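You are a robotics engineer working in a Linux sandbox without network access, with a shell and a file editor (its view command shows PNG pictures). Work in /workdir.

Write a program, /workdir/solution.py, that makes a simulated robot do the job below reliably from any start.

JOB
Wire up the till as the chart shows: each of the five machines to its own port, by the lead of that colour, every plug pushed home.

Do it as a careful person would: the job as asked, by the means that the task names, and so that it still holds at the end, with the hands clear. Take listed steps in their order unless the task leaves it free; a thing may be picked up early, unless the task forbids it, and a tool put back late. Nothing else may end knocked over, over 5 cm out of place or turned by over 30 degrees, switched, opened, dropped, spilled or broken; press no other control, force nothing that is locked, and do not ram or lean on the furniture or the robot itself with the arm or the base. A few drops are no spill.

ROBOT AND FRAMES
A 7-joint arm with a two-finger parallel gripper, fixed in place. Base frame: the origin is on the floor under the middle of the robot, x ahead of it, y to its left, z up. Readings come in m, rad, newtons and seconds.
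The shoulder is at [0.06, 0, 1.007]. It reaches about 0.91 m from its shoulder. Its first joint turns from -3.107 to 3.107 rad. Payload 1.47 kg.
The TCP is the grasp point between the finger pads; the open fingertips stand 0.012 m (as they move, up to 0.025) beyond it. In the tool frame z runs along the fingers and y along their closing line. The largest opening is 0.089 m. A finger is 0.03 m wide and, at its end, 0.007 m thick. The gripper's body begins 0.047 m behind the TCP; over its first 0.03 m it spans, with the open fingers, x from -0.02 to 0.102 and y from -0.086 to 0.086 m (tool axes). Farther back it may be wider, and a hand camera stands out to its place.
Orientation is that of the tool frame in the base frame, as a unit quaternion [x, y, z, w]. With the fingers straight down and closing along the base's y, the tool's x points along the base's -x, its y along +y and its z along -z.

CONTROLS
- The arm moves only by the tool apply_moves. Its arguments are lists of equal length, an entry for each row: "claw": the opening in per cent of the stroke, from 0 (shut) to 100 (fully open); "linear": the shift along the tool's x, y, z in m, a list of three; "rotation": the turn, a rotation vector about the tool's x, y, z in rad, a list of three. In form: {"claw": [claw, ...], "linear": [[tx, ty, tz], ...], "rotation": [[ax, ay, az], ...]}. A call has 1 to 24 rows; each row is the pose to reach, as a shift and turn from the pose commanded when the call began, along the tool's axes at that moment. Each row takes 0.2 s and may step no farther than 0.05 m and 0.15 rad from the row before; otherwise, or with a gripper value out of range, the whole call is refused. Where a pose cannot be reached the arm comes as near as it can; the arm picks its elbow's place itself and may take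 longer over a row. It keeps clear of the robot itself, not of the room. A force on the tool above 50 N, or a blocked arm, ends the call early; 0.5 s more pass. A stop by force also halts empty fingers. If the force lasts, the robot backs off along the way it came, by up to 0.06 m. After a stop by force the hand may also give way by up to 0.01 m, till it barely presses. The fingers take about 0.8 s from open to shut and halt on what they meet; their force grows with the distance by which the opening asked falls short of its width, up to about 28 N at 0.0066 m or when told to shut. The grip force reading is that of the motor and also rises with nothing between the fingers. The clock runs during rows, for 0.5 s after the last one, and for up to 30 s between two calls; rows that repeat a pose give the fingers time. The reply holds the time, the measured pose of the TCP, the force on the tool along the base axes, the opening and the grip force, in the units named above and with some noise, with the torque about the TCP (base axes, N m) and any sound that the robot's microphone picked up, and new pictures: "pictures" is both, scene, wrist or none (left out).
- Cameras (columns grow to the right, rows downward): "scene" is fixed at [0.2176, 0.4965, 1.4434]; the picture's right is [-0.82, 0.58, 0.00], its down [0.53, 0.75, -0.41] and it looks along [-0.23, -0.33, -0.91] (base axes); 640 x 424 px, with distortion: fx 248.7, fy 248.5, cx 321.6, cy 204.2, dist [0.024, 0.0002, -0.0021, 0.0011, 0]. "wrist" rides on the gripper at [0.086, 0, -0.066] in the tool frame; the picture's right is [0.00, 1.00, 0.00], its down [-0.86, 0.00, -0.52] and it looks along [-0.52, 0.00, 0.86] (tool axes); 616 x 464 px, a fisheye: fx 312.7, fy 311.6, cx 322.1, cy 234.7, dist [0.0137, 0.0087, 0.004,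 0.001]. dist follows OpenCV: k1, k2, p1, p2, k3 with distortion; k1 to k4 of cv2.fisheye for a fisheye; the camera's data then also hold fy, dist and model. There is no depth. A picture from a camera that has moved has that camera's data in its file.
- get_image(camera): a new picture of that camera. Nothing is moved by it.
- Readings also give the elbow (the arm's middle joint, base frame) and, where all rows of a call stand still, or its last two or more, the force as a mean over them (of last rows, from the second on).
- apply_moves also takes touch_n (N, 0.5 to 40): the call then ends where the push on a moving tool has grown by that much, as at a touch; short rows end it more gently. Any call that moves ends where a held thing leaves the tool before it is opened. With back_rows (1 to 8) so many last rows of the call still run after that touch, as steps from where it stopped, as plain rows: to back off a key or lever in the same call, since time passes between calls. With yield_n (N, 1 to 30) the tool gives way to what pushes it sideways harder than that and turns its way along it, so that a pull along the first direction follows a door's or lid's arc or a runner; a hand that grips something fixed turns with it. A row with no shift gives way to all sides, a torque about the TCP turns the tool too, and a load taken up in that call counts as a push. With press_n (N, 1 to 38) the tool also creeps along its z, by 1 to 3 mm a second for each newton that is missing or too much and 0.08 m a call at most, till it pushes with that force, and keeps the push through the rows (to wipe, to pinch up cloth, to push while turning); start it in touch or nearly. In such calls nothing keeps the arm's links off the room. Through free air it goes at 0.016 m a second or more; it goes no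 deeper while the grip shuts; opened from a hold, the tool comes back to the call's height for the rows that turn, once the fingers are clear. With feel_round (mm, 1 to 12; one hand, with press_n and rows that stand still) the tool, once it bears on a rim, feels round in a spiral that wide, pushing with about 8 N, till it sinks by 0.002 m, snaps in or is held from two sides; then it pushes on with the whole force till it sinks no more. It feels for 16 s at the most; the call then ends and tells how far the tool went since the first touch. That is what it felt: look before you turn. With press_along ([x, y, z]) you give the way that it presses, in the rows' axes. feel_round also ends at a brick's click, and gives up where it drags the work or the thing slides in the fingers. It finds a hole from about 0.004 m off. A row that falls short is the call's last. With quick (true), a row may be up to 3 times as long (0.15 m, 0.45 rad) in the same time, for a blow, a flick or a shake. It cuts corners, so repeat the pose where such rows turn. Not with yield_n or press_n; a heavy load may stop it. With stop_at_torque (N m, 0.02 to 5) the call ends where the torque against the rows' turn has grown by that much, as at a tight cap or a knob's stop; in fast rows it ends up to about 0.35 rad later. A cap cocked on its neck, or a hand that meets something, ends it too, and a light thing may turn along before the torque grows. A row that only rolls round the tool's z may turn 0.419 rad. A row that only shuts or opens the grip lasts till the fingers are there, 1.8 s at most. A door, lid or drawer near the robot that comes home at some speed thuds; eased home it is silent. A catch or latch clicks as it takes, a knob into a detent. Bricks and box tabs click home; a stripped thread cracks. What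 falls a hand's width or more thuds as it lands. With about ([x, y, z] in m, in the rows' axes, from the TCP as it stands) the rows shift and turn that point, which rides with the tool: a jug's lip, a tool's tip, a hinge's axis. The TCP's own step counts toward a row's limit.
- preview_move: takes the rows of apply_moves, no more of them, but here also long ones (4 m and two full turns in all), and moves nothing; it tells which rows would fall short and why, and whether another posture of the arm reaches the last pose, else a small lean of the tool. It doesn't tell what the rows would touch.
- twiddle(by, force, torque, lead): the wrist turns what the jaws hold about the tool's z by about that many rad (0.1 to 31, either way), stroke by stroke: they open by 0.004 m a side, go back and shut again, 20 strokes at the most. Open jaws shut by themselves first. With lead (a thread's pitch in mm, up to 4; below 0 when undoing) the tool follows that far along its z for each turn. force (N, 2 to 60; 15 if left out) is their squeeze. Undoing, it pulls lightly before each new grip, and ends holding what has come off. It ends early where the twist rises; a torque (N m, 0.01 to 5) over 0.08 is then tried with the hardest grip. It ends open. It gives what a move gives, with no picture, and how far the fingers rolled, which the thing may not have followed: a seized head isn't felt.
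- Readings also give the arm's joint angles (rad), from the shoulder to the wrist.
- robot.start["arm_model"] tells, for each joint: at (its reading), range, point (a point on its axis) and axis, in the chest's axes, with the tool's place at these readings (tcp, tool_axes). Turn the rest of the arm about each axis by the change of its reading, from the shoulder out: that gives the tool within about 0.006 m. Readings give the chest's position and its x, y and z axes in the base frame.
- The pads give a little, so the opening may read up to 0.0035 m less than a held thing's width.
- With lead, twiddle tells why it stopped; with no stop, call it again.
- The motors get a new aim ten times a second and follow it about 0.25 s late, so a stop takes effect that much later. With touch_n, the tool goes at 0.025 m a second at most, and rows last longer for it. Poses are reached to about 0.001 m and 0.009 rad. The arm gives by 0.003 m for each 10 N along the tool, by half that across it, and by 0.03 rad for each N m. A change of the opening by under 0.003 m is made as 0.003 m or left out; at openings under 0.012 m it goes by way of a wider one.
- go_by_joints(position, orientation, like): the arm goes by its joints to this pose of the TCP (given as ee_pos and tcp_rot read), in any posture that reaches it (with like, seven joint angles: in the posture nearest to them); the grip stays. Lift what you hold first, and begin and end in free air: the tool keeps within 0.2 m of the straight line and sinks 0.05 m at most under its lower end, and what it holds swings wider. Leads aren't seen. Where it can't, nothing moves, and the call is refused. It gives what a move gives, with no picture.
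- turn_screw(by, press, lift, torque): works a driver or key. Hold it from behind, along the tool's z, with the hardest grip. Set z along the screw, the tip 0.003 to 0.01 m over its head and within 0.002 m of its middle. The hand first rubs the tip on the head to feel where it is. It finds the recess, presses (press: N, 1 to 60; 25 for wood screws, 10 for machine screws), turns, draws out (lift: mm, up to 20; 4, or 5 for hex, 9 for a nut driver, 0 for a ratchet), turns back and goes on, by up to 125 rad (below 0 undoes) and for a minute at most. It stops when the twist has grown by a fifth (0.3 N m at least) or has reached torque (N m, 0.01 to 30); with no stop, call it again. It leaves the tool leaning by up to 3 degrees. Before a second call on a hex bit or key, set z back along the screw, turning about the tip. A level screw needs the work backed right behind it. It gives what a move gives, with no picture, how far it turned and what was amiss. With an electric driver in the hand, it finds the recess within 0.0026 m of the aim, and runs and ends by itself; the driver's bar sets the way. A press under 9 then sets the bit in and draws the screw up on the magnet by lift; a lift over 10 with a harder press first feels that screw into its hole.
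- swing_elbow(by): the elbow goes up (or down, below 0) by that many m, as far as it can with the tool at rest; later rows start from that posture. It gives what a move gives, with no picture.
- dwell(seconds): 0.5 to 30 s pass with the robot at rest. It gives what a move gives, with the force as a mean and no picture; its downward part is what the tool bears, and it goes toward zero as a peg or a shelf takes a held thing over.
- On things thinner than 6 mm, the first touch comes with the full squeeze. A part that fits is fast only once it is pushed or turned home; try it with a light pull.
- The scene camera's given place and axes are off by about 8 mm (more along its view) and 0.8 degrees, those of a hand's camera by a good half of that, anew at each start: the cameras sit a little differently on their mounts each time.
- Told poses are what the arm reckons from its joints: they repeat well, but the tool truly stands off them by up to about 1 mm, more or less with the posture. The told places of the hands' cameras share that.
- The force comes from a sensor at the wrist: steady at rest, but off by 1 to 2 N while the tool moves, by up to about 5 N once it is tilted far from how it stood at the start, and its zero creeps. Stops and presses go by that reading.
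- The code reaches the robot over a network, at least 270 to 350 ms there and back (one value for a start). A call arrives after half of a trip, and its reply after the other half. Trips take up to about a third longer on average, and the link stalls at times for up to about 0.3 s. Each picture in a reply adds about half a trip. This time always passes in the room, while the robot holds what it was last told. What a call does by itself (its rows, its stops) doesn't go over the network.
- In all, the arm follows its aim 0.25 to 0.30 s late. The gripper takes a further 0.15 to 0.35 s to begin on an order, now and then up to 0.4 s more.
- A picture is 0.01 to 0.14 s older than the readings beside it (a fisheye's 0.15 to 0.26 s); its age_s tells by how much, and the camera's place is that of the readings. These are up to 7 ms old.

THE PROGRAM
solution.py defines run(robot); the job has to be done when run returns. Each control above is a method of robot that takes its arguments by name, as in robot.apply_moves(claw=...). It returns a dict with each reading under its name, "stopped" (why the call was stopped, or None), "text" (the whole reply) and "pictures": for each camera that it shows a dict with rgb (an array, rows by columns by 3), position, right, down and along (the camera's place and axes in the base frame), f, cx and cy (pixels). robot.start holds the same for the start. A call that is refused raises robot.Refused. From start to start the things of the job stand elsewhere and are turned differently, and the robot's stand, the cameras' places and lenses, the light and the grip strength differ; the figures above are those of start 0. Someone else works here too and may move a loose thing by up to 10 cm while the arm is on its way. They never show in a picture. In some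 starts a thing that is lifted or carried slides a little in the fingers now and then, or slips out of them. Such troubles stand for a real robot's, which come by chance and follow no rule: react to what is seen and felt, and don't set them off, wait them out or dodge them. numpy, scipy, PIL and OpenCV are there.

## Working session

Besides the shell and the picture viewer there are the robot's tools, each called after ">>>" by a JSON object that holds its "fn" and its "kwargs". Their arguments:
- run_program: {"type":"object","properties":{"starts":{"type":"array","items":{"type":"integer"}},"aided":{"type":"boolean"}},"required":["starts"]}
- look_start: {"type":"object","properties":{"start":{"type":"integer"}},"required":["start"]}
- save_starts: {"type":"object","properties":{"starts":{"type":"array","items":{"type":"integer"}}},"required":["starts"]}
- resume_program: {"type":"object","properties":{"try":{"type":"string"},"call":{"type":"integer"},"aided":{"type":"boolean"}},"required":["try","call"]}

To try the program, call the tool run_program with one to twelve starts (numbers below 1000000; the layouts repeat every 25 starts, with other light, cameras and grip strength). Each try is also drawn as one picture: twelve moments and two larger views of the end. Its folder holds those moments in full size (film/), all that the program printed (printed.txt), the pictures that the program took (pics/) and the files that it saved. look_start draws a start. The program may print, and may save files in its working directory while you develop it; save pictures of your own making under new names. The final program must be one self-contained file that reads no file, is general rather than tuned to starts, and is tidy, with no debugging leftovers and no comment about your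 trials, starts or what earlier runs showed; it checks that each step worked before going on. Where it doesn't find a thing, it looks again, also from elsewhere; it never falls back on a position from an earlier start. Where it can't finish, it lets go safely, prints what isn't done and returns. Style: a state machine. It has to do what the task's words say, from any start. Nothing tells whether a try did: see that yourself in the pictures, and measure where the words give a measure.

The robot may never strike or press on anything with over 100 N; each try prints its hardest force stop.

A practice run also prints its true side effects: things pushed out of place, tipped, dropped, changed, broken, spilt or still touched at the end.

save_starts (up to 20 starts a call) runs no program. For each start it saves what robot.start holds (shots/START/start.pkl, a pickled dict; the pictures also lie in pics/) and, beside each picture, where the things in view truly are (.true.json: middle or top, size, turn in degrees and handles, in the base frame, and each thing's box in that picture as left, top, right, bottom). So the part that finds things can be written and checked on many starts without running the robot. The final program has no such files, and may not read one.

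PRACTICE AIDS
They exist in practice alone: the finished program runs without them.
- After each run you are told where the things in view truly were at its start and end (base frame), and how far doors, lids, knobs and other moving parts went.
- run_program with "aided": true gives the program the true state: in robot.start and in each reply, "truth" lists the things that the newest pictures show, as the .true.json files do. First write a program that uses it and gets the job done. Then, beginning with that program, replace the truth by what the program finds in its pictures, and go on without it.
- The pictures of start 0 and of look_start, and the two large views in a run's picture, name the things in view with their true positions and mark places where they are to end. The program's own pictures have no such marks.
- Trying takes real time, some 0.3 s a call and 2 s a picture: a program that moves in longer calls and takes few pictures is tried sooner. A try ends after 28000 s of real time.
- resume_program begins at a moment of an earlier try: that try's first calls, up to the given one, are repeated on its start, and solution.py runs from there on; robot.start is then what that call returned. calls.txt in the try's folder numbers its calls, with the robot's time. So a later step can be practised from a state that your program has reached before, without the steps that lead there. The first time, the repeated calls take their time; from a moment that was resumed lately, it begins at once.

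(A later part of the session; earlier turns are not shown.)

```bash
cd /workdir && ls && ls runs | tail -30 && wc -l geo.py see.py arm.py job.py dev.py solution.py && diff solution.py old/final_037.py && echo same
```

```text
__pycache__
arm.py
cl.sh
cols.pkl
core.py
dev.py
ed.py
exp3.py
exp4.py
exp5.py
exp6.py
exp7.py
exp8.py
exp9.py
geo.py
ins.py
job.py
lay.py
lim.py
mk.sh
mont.py
old
pics
pr.sh
rows.pkl
runs
see.py
seq.py
shots
show.py
solution.py
start0
t1.py
t10.py
t11.py
t12.py
t13.py
t14.py
t15.py
t16.py
t17.py
t18.py
t19.py
t2.py
t20.py
t21.py
t22.py
t23.py
t24.py
t25.py
t26.py
t27.py
t28.py
t29.py
t3.py
t30.py
t31.py
t4.py
t5.py
t6.py
t7.py
t8.py
t9.py
v
verdict.py
029_start818609
029_start872954
029_start971155
030_start543203
031_start543203
032_start543203
033_start543203
034_start543203
035_start543203
036_start400
036_start402
036_start403
036_start413
036_start419
036_start421
036_start428
036_start543203
037_start116566
037_start15020
037_start236882
037_start29351
037_start302167
037_start328703
037_start377372
037_start405775
037_start607533
037_start738849
037_start751121
037_start822681
038_start377372
   296 geo.py
   221 see.py
    88 arm.py
   532 job.py
    76 dev.py
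  1137 solution.py
  2350 total
same
```

```bash
cd /workdir && cat job.py
```

```text
# ---------------------------------------------------------------- the job

LOOKOUT = np.array([0.0, 0.22, 0.30, 2.6, -0.1, 0.0])
CALIBRATION_POSES = np.array([(0.2, 0.11, 0.15, 2.4, -0.3, 0.0), (-0.2, 0.11, 0.15, 2.0, -0.3, 0.0), (0.18, 0.16, 0.14, 0.0, 0.5, -0.3),
                              (0.05, 0.11, 0.14, -2.0, -0.3, 0.0), (-0.1, 0.11, 0.18, -2.0, 0.3, 0.3)])
SURVEY_POSES = [pose_placing(CAMERA, np.array([s, 0.07, 0.31]), 0.0, 0.18) for s in (0.19, -0.19)]
CLOSE_POSES = [pose_placing(CAMERA, np.array([s, 0.055, 0.22]), 0.0, 0.25) for s in np.linspace(0.32, -0.32, 5)]
CARRY_HEIGHT = 0.064
LOW_GRIP, HIGH_GRIP = 0.0012, 0.0042    # the fingertips over the table; the high grip clears a cable that lies there
MOST_LEAN = 0.55
# Where the plug is offered to its socket, in turn.
OFFERS = 0.001 * np.array([(0, 0, 1), (0, 0, -1.5), (0, 0, 3.5), (2.5, 0, 1), (-2.5, 0, 1), (0, 0, -4), (0, 0, 6)])
# Pushes: newtons, how much higher the hand strains and how much farther it leans. A tilted plug goes home once it is straight.
LIGHT_PUSH, FIRM_PUSH, HARD_PUSH = (10, 0.0, 0.0), (18, 0.001, 0.01), (28, 0.0, 0.04)
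NOSE_RAISING, NOSE_LOWERING = [(20, 0.0, 0.1), (22, -0.002, 0.19)], [(20, 0.006, -0.03), (22, 0.011, -0.04)]
FLUSH_GAP, HOME_GAP = 0.002, 0.003      # a plug that seems to stand out farther is pushed again, or counts as not home
STRAIGHT_PITCH = 0.07                   # one that seems to be tilted farther is straightened
TRIES_IN_A_ROW, MOST_TRIES = 7, 28
Pinch = namedtuple("Pinch", "pose opening behind")


def held_point(lean):
    """Where a plug's middle is to lie in the leaning hand: the fingers hold it low and leave its front free."""
    R = tool_axes(0.0, lean, 0.0)
    toe, heel = R @ [FINGER_WIDTH / 2, 0, FINGER_TIP], R @ [-FINGER_WIDTH / 2, 0, FINGER_TIP]
    return R.T @ [0.0, toe[1] + 0.010, heel[2] + PLUG_HEIGHT / 2 - LOW_GRIP]


def at_height(place, height):
    return np.r_[place[:2], height]


class Job:
    """The state machine: each state is a method that gives the next state."""

    def __init__(self, robot):
        self.robot, self.arm = robot, Arm(robot)
        self.tries = Counter()
        self.port_views = []      # the views to which the row is fitted
        self.scene = None         # the latest survey
        self.filled = set()       # the ports that a plug may be in
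        self.snapped = set()      # those in which it was heard to snap
        self.port = None          # the port in hand
        self.plug = None          # the loose plug that is meant for it
        self.table = None         # the map round that plug
        self.covered = False      # whether something hides a part of that plug
        self.lean = None          # how far the hand leans to hold that plug
        self.held = None          # where that plug's middle lies in the hand
        self.steps = []           # what has been done about the port in hand
        self.checks = Counter()   # how often each port has been checked since the last work on a lead
        self.pushed = set()       # the ports whose plugs had a push in those checks

    def attempt(self, what, most):
        self.tries[what] += 1
        return self.tries[what] <= most

    @property
    def lead(self):
        return LEADS[self.port.colour]

    @property
    def anchor(self):
        """Where the lead leaves the port of its other end."""
        return port_place(partner(self.port)) + OUT * 0.05

    @property
    def opening(self):
        return self.lead.width + 0.010

    def holds(self, width):
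        return self.arm.claw == 0 and -0.002 < self.arm.reply["grip_width"] - width < 0.0012

    def holds_plug(self):
        return self.holds(self.lead.width)

    def last_steps(self, *steps):
        return tuple(self.steps[-len(steps):]) == steps

    def pose_holding(self, place, yaw, roll=0.0):
        return pose_placing(self.held, place, yaw, self.lean, roll)

    def pose_in_air(self, place, yaw):
        return self.pose_holding(at_height(place, CARRY_HEIGHT), yaw)

    def pose_in_port(self, gap):
        return self.pose_holding(port_place(self.port) + OUT * (PLUG_LENGTH / 2 + gap), 0.0)

    def plug_is_crowded(self):
        return self.table.crowded(self.plug.colour, self.plug.place, self.plug.yaw, 0.044, self.lead.width)

    def neighbours(self):
        return [other for plugs in self.scene.loose.values() for other in plugs if 0.01 < distance(self.plug.place, other.place) < 0.042]

    def pick_pose(self, lean, grip=LOW_GRIP):
        plug = self.plug
        pose = pose_placing(held_point(lean), plug.place, self.arm.unwound(plug.yaw, plug.place), lean + plug.pitch)
        return raised(pose, 0.0, grip)

    def distance_wanted(self):
        """How far from the machines the plug has to lie for the hand to take it, wherever that is along the row."""
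        points = hand_points(self.pick_pose(self.port.lean), self.opening)
        return self.plug.place[1] - points[points[:, 2] < 0.14, 1].min() + 0.015

    # Getting the bearings.

    def find_row(self):
        """Looks for the coloured ports from high up: where the first picture shows them, then all round."""
        arm = self.arm
        first = spot_row(View(self.robot.start, BASE, arm.mount))
        around = [Row(0.6 * np.cos(yaw), 0.6 * np.sin(yaw), USUAL_TABLE_HEIGHT, yaw) for yaw in (0.8, 0.0, -0.8, -1.6, 1.6)]
        for arm.row in [row for row in [first[0], *around] if row]:
            try:
                arm.jump(shifted(LOOKOUT, OUT * 0.02 * self.tries["fit"]))
            except self.robot.Refused:
                continue
            view = arm.look()
            view.place(BASE, arm.mount)
            arm.row, score = max(spot_row(view), first, key=lambda found: found[1])
            if score > 5:
                return self.fit_row
        return self.finish

    def fit_row(self):
        """Fits the row's place and the camera's mount to close views of the ports."""
        arm = self.arm
        for pose in CALIBRATION_POSES:
            arm.move(shifted(pose, OUT * 0.02 * self.tries["fit"]))
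            self.port_views.append(arm.look())
        row = focused(self.port_views, arm.row, arm.mount, 0.028)
        fit = calibrate(self.port_views, row, arm.mount, 0.01, (0.028, 0.008, 0.003))
        if not fit:
            arm.move(shifted(arm.pose, UP * 0.12))
            return self.find_row if self.attempt("fit", 2) else self.finish
        arm.row, arm.mount = fit
        self.look_over_table()
        return self.feel_table

    def feel_table(self):
        """Touches a bare spot of the table to learn its height."""
        arm = self.arm
        spot = self.scene.table.free_spot(np.array([0.1 * self.tries["feel"], 0.15]))
        pose = pose_placing(FINGERTIPS, spot, 0.0)
        arm.aim_fingers(0.0)
        arm.move(shifted(pose, UP * 0.1), shifted(pose, UP * 0.02))
        touched = not arm.move(shifted(pose, -UP * 0.005), step=0.002, touch_n=2)
        rise = arm.pose[2] - pose[2] + 0.0004
        arm.move(shifted(pose, UP * 0.1))
        if touched and abs(rise) < 0.0025:
            row = Row(*(arm.row.origin + UP * rise), arm.row.yaw)
            arm.row, arm.mount = calibrate(self.port_views, row, arm.mount, 1e-5, (0.003,)) or (row, arm.mount)
        elif self.attempt("feel", 2):
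            self.look_over_table()
            return self.feel_table
        return self.survey

    # Deciding what to do next.

    def look_over_table(self):
        arm = self.arm
        near, far = sorted(SURVEY_POSES, key=lambda pose: abs(pose[0] - arm.pose[0]))
        arm.aim_fingers(STROKE)
        arm.move(near)
        first = arm.look()
        arm.jump(far)
        self.scene = Scene([first, arm.look()], self.filled)

    def survey(self):
        self.look_over_table()
        return self.choose

    def look_closer(self):
        arm, views = self.arm, list(self.scene.views)
        for pose in sorted(CLOSE_POSES, key=lambda pose: abs(pose[0] - arm.pose[0])):
            arm.move(pose)
            views.append(arm.look())
        self.scene = Scene(views, self.filled)
        return self.choose

    def open_ports(self):
        return [port for port in PORTS if port not in self.snapped or self.scene.gaps.get(port, np.inf) > HOME_GAP]

    def doubtful_ports(self):
        """The ports whose plugs seem home, but have yet to have their last push or don't look flush and straight."""
        return [port for port in PORTS if port not in self.open_ports() and self.checks[port] < 3
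                and (port not in self.pushed or self.scene.gaps[port] > FLUSH_GAP or abs(self.scene.pitch(port)) > STRAIGHT_PITCH)]

    def count_empty(self, port):
        self.filled.discard(port)
        self.snapped.discard(port)

    def choose(self):
        """Finishes a lead that is begun, else takes a short one near the machines, whose loop will cover least of the others."""
        scene, looked_closer = self.scene, len(self.scene.views) > len(SURVEY_POSES)

        def rank(port):
            out = np.mean([plug.place[1] for plug in scene.loose[port.colour]] or 1.0) + 0.35 * LEADS[port.colour].length
            return self.tries[port] // TRIES_IN_A_ROW, port != self.port, scene.free_ends(port.colour), out

        ports = [port for port in self.open_ports() if self.tries[port] < MOST_TRIES]
        # The till's end of a lead waits for the machine's end.
        waiting = [partner(port) for port in ports if port.machine != "till" and self.tries[port] < MOST_TRIES / 2]
        port = min((port for port in ports if port not in waiting), key=rank, default=None)
        if not looked_closer and (not port or port in self.filled or len(scene.loose[port.colour]) < scene.free_ends(port.colour)):
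            return self.look_closer
        if not port:
            return self.check if self.doubtful_ports() else self.finish
        self.tries[port] += 1
        self.checks, self.pushed = Counter(), set()
        if port != self.port:
            self.port, self.steps = port, []
        if port in self.filled:
            return self.regrip
        if not scene.loose[port.colour]:
            return self.put_off
        self.plug = max(scene.loose[port.colour], key=lambda plug: plug.place[0] * (port.s - partner(port).s))
        return self.inspect

    def put_off(self):
        """Leaves this port till the other leads have had their turn."""
        self.tries[self.port] += -self.tries[self.port] % TRIES_IN_A_ROW
        return self.survey

    def inspect(self):
        """Looks at the plug from close by."""
        arm, colour = self.arm, self.port.colour
        for _ in range(3):
            expected, above = self.plug, shifted(self.pick_pose(self.port.lean), UP * 0.1)
            above[1] = max(above[1], 0.10)
            arm.move(above)
            self.table = self.scene.map_of(arm.look())
            plugs = [plug for plug in self.table.plugs(colour) if distance(plug.place, expected.place) < 0.12]
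            if not plugs:
                return self.survey
            plug = self.plug = max(plugs, key=lambda plug: plug.score - 4 * distance(plug.place, expected.place))
            if distance(plug.place, expected.place) < 0.02 and abs(wrap(plug.yaw - expected.yaw)) < 0.4:
                break
        # A second view, from one side, shows whether the plug is tilted and whether a cable hangs over it.
        aside = min((shifted(above, heading(plug.yaw + np.pi / 2) * side) for side in (0.11, -0.11)),
                    key=lambda pose: distance(pose, np.array([0.0, 0.2])) + 10 * max(0.10 - pose[1], 0.0))
        arm.move(aside)
        maps = [self.table, self.scene.map_of(arm.look())]
        plug = orient(maps, plug)
        self.plug = fit_plug(maps, colour, plug.place, 4, plug.yaw + np.arange(-0.12, 0.13, 0.03), np.arange(-0.48, 0.25, 0.06), (0.0, 0.003))
        self.table.fill_in(self.scene.table)
        self.covered = any(table.hidden(self.plug) for table in maps)
        return self.judge_room

    def judge_room(self):
        """Decides whether the hand can take the plug where it lies, or how to make room first."""
        pinch = self.pinch()
        leans = [lean for lean in np.arange(self.port.lean, MOST_LEAN + 0.01, 0.14)
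                 if clearance(self.pick_pose(lean), self.opening, self.scene.obstacles()) > 0.003]
        if not leans:
            can_rake = self.rake_pose() is not None and not self.last_steps("rake", "rake", "rake")
            if can_rake and (not pinch or pinch.behind > 0.07 or self.last_steps("tug", "tug")):
                return self.rake
            return self.tug if pinch else self.put_off
        self.lean = leans[0]
        # A high grip gets past a cable beside the plug, but in a hand that leans far it is too weak.
        hemmed_in = self.plug_is_crowded() and (self.neighbours() or self.covered or self.lean > 0.25)
        if pinch and (self.last_steps("fumble") or hemmed_in and not self.last_steps("tug", "tug")):
            return self.tug
        if self.last_steps("fumble") and self.nudge_ways():
            return self.nudge
        return self.put_off if self.last_steps("fumble", "fumble") else self.pick

    # Making room round a plug.

    def rake_pose(self):
        """A pose with the shut fingers between the cable and the machines, or None. Each rake takes another spot."""
        obstacles, first = self.scene.obstacles(), 3 + 4 * (self.steps.count("rake") % 3)
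        for place, yaw in self.table.cable(self.plug)[first:first + 11]:
            side, edge = np.copysign(1.0, np.sin(yaw)), np.array([place[0], max(place[1] - 0.010, 0.017), 0.0015])
            for roll in np.arange(0.0, 0.8, 0.05) if place[1] - edge[1] > 0.003 and abs(np.sin(yaw)) > 0.6 else []:
                pose = pose_placing(np.array([0, -side * FINGER_THICKNESS, FINGER_TIP]), edge, side * np.pi / 2, 0.0, -side * roll)
                way = [shifted(pose, -tool_axes(*pose[3:])[:, 2] * back) for back in (0.0, 0.03)]
                if min(clearance(step, 0.0, obstacles) for step in way) > 0.002:
                    return pose
        return None

    def rake(self):
        """Sweeps the cable, and the plug with it, away from the machines."""
        arm, pose = self.arm, self.rake_pose()
        back = -tool_axes(*pose[3:])[:, 2]
        self.steps.append("rake")
        arm.aim_fingers(0.0)
        arm.move(shifted(pose, back * 0.1 + OUT * 0.02), shifted(pose, back * 0.03))
        arm.move(pose, step=0.004, touch_n=3)
        arm.move(shifted(arm.pose, OUT * (max(self.distance_wanted() - self.plug.place[1], 0.02) + 0.012)), step=0.005, touch_n=4)
        arm.move(shifted(arm.pose, UP * 0.12))
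        return self.survey

    def pinch(self):
        """Where the fingers have room to take the lead, as near to the plug as may be; or None."""
        plug, lead, obstacles = self.plug, self.lead, self.scene.obstacles()
        spots = [(place, yaw, 0.003, PLUG_LENGTH / 2 + n * CABLE_STEP) for n, (place, yaw) in enumerate(self.table.cable(plug)[3:], 4)]
        if not self.last_steps("fumble") and not self.covered:
            nose = (PLUG_LENGTH + FINGER_WIDTH) / 2 + 0.002
            spots.insert(6, (plug.place + heading(plug.yaw) * nose, plug.yaw, lead.socket[0] - 0.002, -nose))
            spots.insert(0, (plug.place, plug.yaw, lead.width, 0.0))
        for place, yaw, width, behind in spots:
            margin = 0.016 + 0.012 * (self.tries["miss"] % 3) if behind > 0 else 0.004
            if behind < lead.length - 0.15 and not self.table.crowded(plug.colour, place, yaw, FINGER_WIDTH + margin, width):
                pose = pose_placing(FINGERTIPS, at_height(place, 0.0006), self.arm.unwound(yaw, place))
                if clearance(pose, width + 0.010, obstacles) > 0.003:
                    return Pinch(pose, width + 0.010, behind)
        return None

    def tug(self):
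        """Pinches the lead and moves the plug to where it has room. Drawing the cable back first frees a covered plug."""
        arm, plug, (pose, opening, behind) = self.arm, self.plug, self.pinch()
        draw = -heading(pose[3]) * 0.04 * (behind > 0)
        self.steps.append("tug")

        def leaves_slack(shift):
            spans = [distance(pose[:3] + move, self.anchor) for move in (shift, 0.0)]
            return partner(self.port) not in self.scene.gaps or spans[0] <= max(spans[1], self.lead.length - behind - 0.10)

        spot = self.table.free_spot(plug.place + draw, plug.colour, leaves_slack(GRID - plug.place) & (GRID[..., 1] > self.distance_wanted()))
        draw = draw * leaves_slack(draw)
        arm.aim_fingers(opening)
        arm.move(shifted(pose, UP * 0.1), shifted(pose, UP * 0.025))
        arm.move(pose, step=0.004, touch_n=3)
        arm.set_fingers(0.0)
        if arm.reply["grip_width"] > 0.001:
            end = shifted(pose, at_height(spot - plug.place, 0.0))
            way = [shifted(pose, draw + UP * 0.003), shifted(pose, draw + UP * 0.025), shifted(end, UP * 0.025)]
            arm.move(*[step for step in way if clearance(step, opening, self.scene.obstacles()) > 0.002] or [pose], touch_n=4)
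            arm.move(shifted(arm.pose, -UP * (arm.pose[2] - pose[2] - 0.002)), step=0.004, touch_n=3)
        else:
            self.tries["miss"] += 1
        arm.set_fingers(opening)
        arm.move(shifted(arm.pose, UP * 0.1))
        return self.survey

    def nudge_ways(self):
        """For each of the plugs that lie side by side, where the shut fingers begin and end in pushing it back by its nose."""
        ways = []
        for plug in self.neighbours() + [self.plug] if self.neighbours() else []:
            ahead = plug.place + heading(plug.yaw) * ((PLUG_LENGTH + FINGER_WIDTH) / 2 + LEADS[plug.colour].nose + 0.004)
            pose = pose_placing(FINGERTIPS, at_height(ahead, HIGH_GRIP), self.arm.unwound(plug.yaw, ahead))
            ways.append((pose, shifted(pose, -heading(plug.yaw) * 0.064)))
        return [way for way in ways if all(clearance(pose, 0.0, self.scene.obstacles()) > 0.003 for pose in way)]

    def nudge(self):
        """Parts two plugs that leave no room for a finger between them."""
        arm, ways = self.arm, self.nudge_ways()
        start, end = ways[self.steps.count("nudge") % len(ways)]
        self.steps.append("nudge")
        arm.aim_fingers(0.0)
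        arm.move(shifted(start, UP * 0.1), shifted(start, UP * 0.025))
        if arm.move(start, step=0.004, touch_n=3):
            arm.move(end, step=0.005, touch_n=4)
        arm.move(shifted(arm.pose, UP * 0.1))
        return self.survey

    # Taking a plug to its port.

    def pick(self):
        arm, pose = self.arm, self.pick_pose(self.lean, HIGH_GRIP if self.plug_is_crowded() else LOW_GRIP)
        arm.aim_fingers(self.opening)
        arm.move(shifted(pose, UP * 0.1), shifted(pose, UP * 0.025))
        arm.move(pose, step=0.004, touch_n=3)
        if arm.pose[2] < self.pick_pose(self.lean)[2] + 0.005 and distance(arm.pose, pose) < 0.003:
            arm.set_fingers(0.0)
            if self.holds_plug() or self.holds(PLUG_HEIGHT):
                p, R = arm.tool
                self.held = R.T @ (self.plug.place - p) * [1, 0, 1]
                self.steps.append("pick")
                return self.carry if self.holds_plug() else self.lay_down
            arm.set_fingers(self.opening)
        self.steps.append("fumble")
        arm.move(shifted(pose, UP * 0.1))
        return self.survey

    def carry(self):
        arm, port, place = self.arm, self.port, self.plug.place
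        start, yaw = arm.pose, arm.pose[3]
        clear = OUT * max(0.065 - place[1], 0.0)
        way = [shifted(start, clear + UP * 0.015), self.pose_in_air(place + clear, yaw)]
        others = [plug.place for plug in self.scene.loose[port.colour] if distance(plug.place, place) > 0.12]
        if others and port.machine != "till":
            # Drawing the lead out first leaves its other end lying before its port, not behind other leads.
            span = np.sqrt(self.lead.length ** 2 - (CARRY_HEIGHT - PLUG_HEIGHT / 2) ** 2 - (0.22 - max(others[0][1], 0.12)) ** 2)
            place = np.array([np.clip(partner(port).s + np.copysign(span, port.s), -0.44, 0.40), 0.22, 0.0])
            yaw = arm.unwound(yaw_of(place - others[0]), place)
            way.append(self.pose_in_air(place, yaw))
        before = shifted(self.pose_in_port(self.lead.nose + 0.008), OFFERS[0])
        way += [self.pose_in_air(np.array([(place[0] + port.s) / 2, max(0.1, place[1] / 2 + 0.02)]), 0.3 * yaw),
                shifted(before, UP * (CARRY_HEIGHT - PORT_HEIGHT))]
        if not arm.move(*way, touch_n=6):
            return self.lay_down
        arm.raise_elbow()
        return self.find_socket if arm.move(before, step=0.004, touch_n=5) and self.holds_plug() else self.lay_down

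    def push(self, *pushes):
        """Makes these pushes in turn till the plug snaps in, and tells whether it did."""
        last_rise = last_tilt = 0.0
        for newtons, rise, tilt in pushes:
            goal = shifted(tilted(self.arm.pose, port_place(self.port), tilt - last_tilt), UP * (rise - last_rise))
            last_rise, last_tilt = rise, tilt
            if self.holds_plug() and self.arm.push(newtons, goal):
                self.snapped.add(self.port)
                return True
        return False

    def find_socket(self):
        """Offers the plug to the socket till it slides in under a light push."""
        arm = self.arm
        self.filled.add(self.port)
        for offer in OFFERS:
            arm.move(shifted(self.pose_in_port(self.lead.nose + 0.005), offer), step=0.004, touch_n=12)
            arm.move(shifted(self.pose_in_port(0.0), offer), step=0.002, touch_n=3)
            if not self.holds_plug():
                break
            mouth = arm.pose
            if self.push(LIGHT_PUSH):
                return self.let_go
            if mouth[1] - arm.pose[1] > 0.0015:
                return self.push_home
            arm.move(shifted(arm.pose, OUT * 0.012), step=0.004, touch_n=12)
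        return self.draw_out

    def push_home(self):
        """Pushes harder till the plug snaps in. One that went in with the hand high is likely to point down."""
        high = self.arm.pose[2] > self.pose_in_port(0.0)[2] + 0.0003
        rocking = NOSE_RAISING + NOSE_LOWERING if high else NOSE_LOWERING + NOSE_RAISING
        return self.let_go if self.push(FIRM_PUSH, *rocking, HARD_PUSH) else self.draw_out

    def grip_in_port(self):
        """Takes hold of the plug that sits in the port, and tells whether that worked."""
        arm = self.arm
        self.lean, self.held = self.port.lean, held_point(self.port.lean)
        pose = self.pose_in_port(max(self.scene.gaps.get(self.port, 0.0), 0.0))
        arm.aim_fingers(self.lead.width + 0.016)
        arm.move(shifted(pose, UP * 0.08 + OUT * 0.05), shifted(pose, UP * 0.025))
        if arm.move(pose, step=0.004, touch_n=3):
            arm.set_fingers(0.0)
            if arm.reply["grip_width"] < SLEEVE_WIDTH:
                self.count_empty(self.port)
        return self.holds_plug()

    def regrip(self):
        """Pushes again at a plug that stands out of its port. One that has snapped before may go home in silence."""
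        if not self.grip_in_port():
            return self.let_go
        if self.port not in self.snapped or self.last_steps("shove"):
            return self.push_home
        self.steps.append("shove")
        self.push(FIRM_PUSH)
        return self.let_go

    def draw_out(self):
        """Takes a plug that didn't snap out of its port, to begin afresh."""
        for _ in range(3):
            if self.arm.pose[1] < self.pose_in_port(self.lead.nose + 0.006)[1]:
                self.arm.move(shifted(self.arm.pose, OUT * 0.02), step=0.004)
        if self.holds_plug():
            self.count_empty(self.port)
        return self.lay_down

    def let_go(self):
        arm = self.arm
        arm.set_fingers(self.lead.width + 0.008)
        arm.move(shifted(arm.pose, UP * 0.018 + OUT * 0.015), shifted(arm.pose, UP * 0.06 + OUT * 0.04))
        return self.survey

    def lay_down(self):
        """Lays a held plug on a free spot, with its lead drawn out behind it. One that lay on its side is rolled over."""
        arm, rolls = self.arm, []
        if self.holds(PLUG_HEIGHT) and not self.holds_plug():
            self.tries["roll"] += 1
            rolls = [0.9, -0.9] if self.tries["roll"] % 2 else [-0.9, 0.9]
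        if arm.reply["grip_width"] > 0.001:
            here, slack = arm.pose, self.lead.length - distance(GRID, self.anchor)
            yaws = arm.unwound(yaw_of(GRID - self.anchor), GRID)
            spot = self.scene.table.free_spot(here, self.port.colour, (slack > 0.09) & (slack < 0.16) & (abs(yaws - here[3]) < 2.2))
            yaw = yaws[tuple(cell_of(spot))]
            poses = [raised(self.pose_holding(at_height(spot, PLUG_HEIGHT / 2), yaw, roll), self.opening, 0.002) for roll in rolls + [0.0]]
            pose = next((pose for pose in poses if clearance(pose, self.opening, self.scene.obstacles()) > 0.005), poses[-1])
            if arm.move(self.pose_in_air(here[:3] + OUT * 0.02, here[3]), self.pose_in_air(spot, yaw), touch_n=6):
                arm.move(shifted(pose, UP * 0.03))
            arm.move(shifted(arm.pose, UP * (pose[2] - arm.pose[2])), step=0.004, touch_n=3)
        arm.set_fingers(self.opening)
        arm.move(shifted(arm.pose, -tool_axes(*arm.pose[3:])[:, 2] * 0.03 + UP * 0.01), shifted(arm.pose, UP * 0.09 + OUT * 0.02))
        return self.survey

    # Ending.

    def straightening(self):
        """The pushes that rock the plug in the port: against its tilt where that shows, else both ways."""
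        pitch = self.scene.pitch(self.port)
        if abs(pitch) > STRAIGHT_PITCH:
            return NOSE_LOWERING if pitch > 0 else NOSE_RAISING[:1]
        return NOSE_RAISING + NOSE_LOWERING

    def check(self):
        """Gives every plug one more push, since a pull at its cable may have drawn it out by less than the pictures show."""
        for self.port in self.doubtful_ports():
            self.checks[self.port] += 1
            if self.grip_in_port():
                self.push(FIRM_PUSH, *(self.straightening() if self.port in self.pushed else []))
                self.pushed.add(self.port)
            self.let_go()
        self.steps = []
        return self.survey

    def recover(self):
        """Goes on after a call that the robot refused."""
        if not self.scene or not self.attempt("refusal", 8):
            return self.finish
        return self.lay_down if self.port and self.holds_plug() else self.survey

    def finish(self):
        if self.port and self.holds_plug():
            self.arm.set_fingers(self.opening)
        for port in self.open_ports():
            print(f"Not done: the {port.colour} lead is not home in the {port.machine}.")
        if not self.open_ports():
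            print("All five machines are wired to the till.")


def run(robot):
    job = Job(robot)
    state = job.find_row
    while state:
        try:
            state = state()
        except robot.Refused:
            state = job.recover
```

```bash
cd /workdir && cat geo.py
```

```text
"""Wires up the till: plugs each lead into its machine and into the till's port of the same colour.

Places are given in the frame of the machine row: s runs along it to the left, d out from its face
towards the robot, h up from the table. A pose is (s, d, h, yaw, lean, roll); yaw 0 faces the machines.
"""
from collections import Counter, namedtuple
from itertools import product

import cv2
import numpy as np
from scipy.optimize import least_squares
from scipy.spatial.transform import Rotation

UP = np.array([0.0, 0.0, 1.0])
OUT = np.array([0.0, 1.0, 0.0])

# The equipment. A port's shade is that of its machine's face; its lean lets the hand clear the machine.
Port = namedtuple("Port", "machine colour s shade lean")
PORTS = [Port("scanner", "red", 0.315, 0.15, 0.55), Port("printer", "blue", 0.190, 0.6, 0.38),
         Port("till", "red", 0.086, 0.15, 0.2), Port("till", "blue", 0.043, 0.15, 0.12),
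         Port("till", "yellow", 0.0, 0.15, 0.12), Port("till", "green", -0.043, 0.15, 0.12),
         Port("till", "black", -0.086, 0.15, 0.12), Port("card reader", "yellow", -0.165, 0.2, 0.12),
         Port("display", "green", -0.2525, 0.15, 0.42), Port("battery", "black", -0.348, 0.45, 0.3)]
Lead = namedtuple("Lead", "length width nose socket paint")
LEADS = {"red": Lead(0.424, 0.018, 0.009, (0.0135, 0.006), (0.7, 0.12, 0.1)),
         "blue": Lead(0.346, 0.016, 0.013, (0.013, 0.009), (0.12, 0.25, 0.7)),
         "yellow": Lead(0.360, 0.018, 0.009, (0.0135, 0.006), (0.75, 0.62, 0.08)),
         "green": Lead(0.405, 0.021, 0.009, (0.0155, 0.006), (0.1, 0.5, 0.22)),
         "black": Lead(0.457, 0.012, 0.010, (0.005, 0.005), (0.12, 0.12, 0.12))}
PORT_HEIGHT = 0.038
PLUG_LENGTH, PLUG_HEIGHT, SLEEVE_WIDTH = 0.030, 0.012, 0.008
USUAL_TABLE_HEIGHT = 0.74
# Boxes round the machines and their rail: least and greatest s, d and h.
MACHINES = [(0.28, 0.35, -0.12, 0.0, 0.0, 0.08), (0.285, 0.345, -0.10, -0.027, 0.0, 0.138),
            (0.13, 0.25, -0.16, 0.0, 0.0, 0.112), (0.135, 0.245, -0.16, -0.012, 0.0, 0.12),
            (-0.11, 0.11, -0.16, 0.0, 0.0, 0.076), (-0.2, -0.13, -0.16, 0.0, 0.0, 0.066),
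            (-0.287, -0.218, -0.1, 0.0, 0.0, 0.066), (-0.305, -0.2, -0.1, -0.055, 0.0, 0.225),
            (-0.39, -0.307, -0.16, 0.0, 0.0, 0.116), (-0.41, 0.38, -0.17, 0.003, 0.0, 0.007)]

# The hand.
STROKE = 0.089
FINGER_TIP, FINGER_WIDTH, FINGER_THICKNESS = 0.025, 0.030, 0.007
FINGERTIPS, CAMERA = np.array([0.0, 0.0, FINGER_TIP]), np.array([0.086, 0.0, -0.066])
FINGERS_DOWN = np.array([[0.0, -1.0, 0.0], [-1.0, 0.0, 0.0], [0.0, 0.0, -1.0]])


# ---------------------------------------------------------------- geometry

def rot(vector):
    return Rotation.from_rotvec(vector).as_matrix()


def rotvec(matrix):
    return Rotation.from_matrix(matrix).as_rotvec()


def wrap(angle):
    return (angle + np.pi) % (2 * np.pi) - np.pi


def heading(yaw):
    return np.array([np.sin(yaw), -np.cos(yaw), 0.0])


def yaw_of(vector):
    return np.arctan2(vector[..., 0], -vector[..., 1])


def tool_axes(yaw, lean, roll):
    """The camera's side of the hand looks along yaw; lean tips the fingers that way, roll to the left of it."""
    return Rotation.from_euler("ZYX", [yaw, -roll, -lean]).as_matrix() @ FINGERS_DOWN


def pose_placing(point, place, yaw, lean=0.0, roll=0.0):
    """The pose that brings a point of the hand (tool frame) to a place."""
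    return np.r_[place - tool_axes(yaw, lean, roll) @ point, yaw, lean, roll]


def shifted(pose, shift):
    return np.r_[pose[:3] + shift, pose[3:]]


def tilted(pose, pivot, angle):
    """The pose, leaning farther by an angle about a place."""
    return pose_placing(tool_axes(*pose[3:]).T @ (pivot - pose[:3]), pivot, pose[3], pose[4] + angle, pose[5])


def distance(a, b):
    return np.linalg.norm(a[..., :2] - b[..., :2], axis=-1)


def port_place(port):
    return np.array([port.s, 0.0, PORT_HEIGHT])


def partner(port):
    return next(other for other in PORTS if other.colour == port.colour and other != port)


def seated_box(port):
    """The box round a plug in this port."""
    half = LEADS[port.colour].width / 2
    return port.s - half, port.s + half, 0.0, PLUG_LENGTH + 0.005, PORT_HEIGHT - PLUG_HEIGHT / 2, PORT_HEIGHT + PLUG_HEIGHT / 2


class Row:
    """Where the machine row stands in the base frame."""

    def __init__(self, x, y, z, yaw):
        self.origin, self.yaw = np.array([x, y, z]), yaw
        self.axes = rot(UP * (yaw + np.pi / 2))

    def to_base(self, p, R):
        return self.origin + self.axes @ p, self.axes @ R

    def from_base(self, p, R):
        return self.axes.T @ (p - self.origin), self.axes.T @ R


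BASE = Row(0.0, 0.0, USUAL_TABLE_HEIGHT, -np.pi / 2)


def hand_parts(opening):
    """The hand as convex parts, each a list of corners in the tool frame."""
    def prism(x0, x1, outline):
        return np.array([(x, y, z) for x in (x0, x1) for y, z in outline])

    parts = [prism(-0.027, 0.027, [(-0.053, -0.047), (0.053, -0.047), (-0.053, -0.08), (0.053, -0.08)]),
             prism(-0.038, 0.038, [(-0.053, -0.09), (0.053, -0.09), (-0.055, -0.19), (0.055, -0.19)]),
             prism(-0.061, -0.03, [(-0.02, -0.08), (0.02, -0.08), (-0.02, -0.12), (0.02, -0.12)]),
             prism(0.07, 0.103, [(-0.017, -0.047), (0.017, -0.047), (-0.017, -0.095), (0.017, -0.095)])]
    rise = 0.013 * (opening / STROKE) ** 3
    finger = [(0.015, [(0, FINGER_TIP), (0.007, FINGER_TIP), (0, 0.008), (0.007, 0.008)]),
              (0.016, [(0, 0.008), (0.013, 0.008), (0, -0.03), (0.018, -0.02)]),
              (0.012, [(0.018, -0.02), (0.052, -0.04), (0.052, -0.056), (0.0, -0.05)])]
    for side in (1, -1):
        for x, outline in finger:
            parts.append(prism(-x, x, [(side * (opening / 2 + y), z - rise) for y, z in outline]))
    return parts


def hand_points(pose, opening):
    """Points all over the hand."""
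    shares = np.linspace(0, 1, 7)[:, None, None]
    i, j = np.triu_indices(8, 1)
    points = np.concatenate([(part[i] * shares + part[j] * (1 - shares)).reshape(-1, 3) for part in hand_parts(opening)])
    return pose[:3] + points @ tool_axes(*pose[3:]).T


def clearance(pose, opening, boxes):
    """How far the hand keeps from these boxes."""
    points, boxes = hand_points(pose, opening)[:, None], np.array(boxes)
    return np.maximum(boxes[:, 0::2] - points, points - boxes[:, 1::2]).max(2).min()


def raised(pose, opening, height):
    """The pose, raised where need be so that the hand keeps this high over the table."""
    return shifted(pose, UP * max(height - hand_points(pose, opening)[:, 2].min(), 0.0))


# ---------------------------------------------------------------- finding the row

class View:
    """A picture of the wrist camera. mount is the camera's shift and turn from its told place."""

    def __init__(self, reply, row, mount):
        picture = reply["pictures"]["wrist"]
        self.rgb, self.opening = picture["rgb"], reply["grip_width"]
        axes = np.stack([picture["right"], picture["down"], picture["along"]], 1)
        self.told = np.array(picture["position"]), Rotation.from_matrix(axes).as_matrix()
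        self.told_tool = np.array(reply["ee_pos"]), Rotation.from_quat(reply["tcp_rot"]).as_matrix()
        self.f, self.c = np.array([picture["f"], picture["fy"]]), np.array([picture["cx"], picture["cy"]])
        self.k = np.array(picture["dist"])
        self.place(row, mount)

    def place(self, row, mount):
        p, R = self.told
        self.p, self.R = row.from_base(p + R @ mount[:3], R @ rot(mount[3:]))
        self.tool = row.from_base(*self.told_tool)

    def stretch(self, angle):
        a, k = angle * angle, self.k
        return 1 + a * (k[0] + a * (k[1] + a * (k[2] + a * k[3])))

    def project(self, points):
        local = (points - self.p) @ self.R
        radius = np.maximum(np.hypot(local[..., 0], local[..., 1]), 1e-9)
        angle = np.arctan2(radius, local[..., 2])
        return local[..., :2] * (angle * self.stretch(angle) / radius)[..., None] * self.f + self.c

    def ray(self, pixel):
        offset = (pixel - self.c) / self.f
        angle = radius = max(np.linalg.norm(offset), 1e-9)
        for _ in range(8):
            angle = radius / self.stretch(angle)
        return self.R @ np.r_[offset * np.sin(angle) / radius, np.cos(angle)]

    def sample(self, image, points, interpolation=cv2.INTER_LINEAR):
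        pixels = self.project(points).astype(np.float32)
        return cv2.remap(image, pixels[..., 0], pixels[..., 1], interpolation)


def coloured_spots(view):
    """Yields the colour and place of each small coloured patch, supposing it to lie at the ports' height."""
    h, s, v = np.moveaxis(cv2.cvtColor(view.rgb, cv2.COLOR_RGB2HSV).astype(int), -1, 0)
    masks = {"red": (s > 100) & ((h < 9) | (h > 168)), "yellow": (s > 110) & (h > 17) & (h < 36),
             "green": (s > 95) & (h > 50) & (h < 87), "blue": (s > 115) & (h > 101) & (h < 122)}
    for colour, mask in masks.items():
        mask = cv2.morphologyEx((mask & (v > 35)).astype(np.uint8), cv2.MORPH_CLOSE, np.ones((3, 3), np.uint8))
        _, _, stats, centres = cv2.connectedComponentsWithStats(mask)
        for stat, centre in zip(stats[1:], centres[1:]):
            ray = view.ray(centre)
            if stat[4] >= 6 and ray[2] < -0.3:
                depth = (PORT_HEIGHT - view.p[2]) / ray[2]
                if max(stat[2:4]) * depth / view.f[0] < 0.05:
                    yield colour, (view.p + ray * depth)[:2]


def spot_row(view):
    """The row whose ports best fit the coloured spots in a view placed in the base's axes, and about how many fit."""
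    found = list(coloured_spots(view))
    best, best_score = None, 0.0
    if not found:
        return best, best_score
    spots, along = np.array([place for _, place in found]), np.array([port.s for port in PORTS])
    alike = np.array([[colour == port.colour for port in PORTS] for colour, _ in found])
    pairs = np.argwhere(alike)
    for i, a in pairs:
        for j, b in pairs:
            span, line = along[a] - along[b], spots[i] - spots[j]
            if span < 0.08 or abs(np.hypot(*line) - span) > 0.006 + 0.07 * span:
                continue
            left = line / span
            origin = (spots[i] + spots[j] - left * (along[a] + along[b])) / 2
            miss = np.linalg.norm(spots[:, None] - (origin + along[:, None] * left), axis=2)
            score = np.exp(-0.5 * (np.where(alike, miss, 1.0).min(0) / 0.008) ** 2).sum()
            if score > best_score and 0.3 < origin @ [left[1], -left[0]] < 0.9:
                best, best_score = Row(*origin, USUAL_TABLE_HEIGHT, np.arctan2(-left[0], left[1])), score
    return best, best_score


def match_port(view, port, search):
    """The pixel where a port shows, within search (m) of where it is expected, or None."""
    cell, lead, guess = 0.00025, LEADS[port.colour], port_place(port)
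    depth, pixel = np.linalg.norm(guess - view.p), view.project(guess)
    if (pixel < 20).any() or (pixel > np.array(view.rgb.shape[1::-1]) - 20).any() or view.p[1] < 0.33 * depth:
        return None
    n = int(search / cell)
    S, H = np.meshgrid(np.arange(-72 - n, 73 + n) * cell, np.arange(-54 - n, 55 + n) * cell)
    pattern = np.full((109, 145, 3), port.shade, np.float32)
    for (w, h), paint in (((0.029, 0.023), (0.7,) * 3), ((0.0266, 0.0206), lead.paint), (lead.socket, (0.08,) * 3)):
        cover = np.clip(0.5 - np.maximum(abs(S) - w / 2, abs(H) - h / 2) / cell, 0, 1)[n:-n, n:-n, None]
        pattern += (cover * (paint - pattern)).astype(np.float32)
    pattern = cv2.GaussianBlur(pattern, (0, 0), max(1.0, 0.9 * depth / view.f[0] / cell))
    patch = view.sample(view.rgb, guess + np.stack([S, 0 * S, H], -1), cv2.INTER_CUBIC).astype(np.float32) / 255
    score = cv2.matchTemplate(*(a - cv2.GaussianBlur(a, (0, 0), 10) for a in (patch, pattern)), cv2.TM_CCOEFF_NORMED)
    r, c = np.unravel_index(score.argmax(), score.shape)
    if score[r, c] < 0.7 or not (0 < r < 2 * n and 0 < c < 2 * n):
        return None
    ds, dh = (0.5 * (a - b) / (a - 2 * top + b) for a, top, b in (score[r, c - 1:c + 2], score[r - 1:r + 2, c]))
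    return view.project(guess + cell * np.array([c - n + ds, 0, r - n + dh]))


def sight_ports(views, row, mount, search):
    """The view, the port and the pixel for each port that shows."""
    for view in views:
        view.place(row, mount)
    sightings = [(view, port, match_port(view, port, search)) for view in views for port in PORTS]
    return [sighting for sighting in sightings if sighting[2] is not None]


def focused(views, row, mount, search):
    """The row, shifted in or out to where most ports show at their true size."""
    rows = [Row(*(row.origin + row.axes @ OUT * shift), row.yaw) for shift in np.linspace(-0.028, 0.028, 9)]
    return max(rows, key=lambda row: len(sight_ports(views, row, mount, search)))


def calibrate(views, row, mount, height_doubt, searches):
    """Fits the row's place and the camera's mount to the ports seen. Gives None where too few of them fit."""
    x, height = np.r_[mount, row.origin, row.yaw], row.origin[2]

    def misfit(x):
        for view in views:
            view.place(Row(*x[6:]), x[:6])
        errors = [view.project(port_place(port)) - pixel for view, port, pixel in seen]
        return np.concatenate(errors + [x[:3] / 0.01, x[3:6] / 0.02, [(x[8] - height) / height_doubt]])

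    for search in searches:
        seen = sight_ports(views, Row(*x[6:]), x[:6], search)
        if len(seen) < 10:
            return None
        x = least_squares(misfit, x, loss="soft_l1", f_scale=0.5, x_scale=0.001).x
    if np.median(abs(misfit(x))) > 0.6 or len({port for _, port, _ in seen}) < 7 or len({view for view, _, _ in seen}) < 4:
        return None
    return Row(*x[6:]), x[:6]
```

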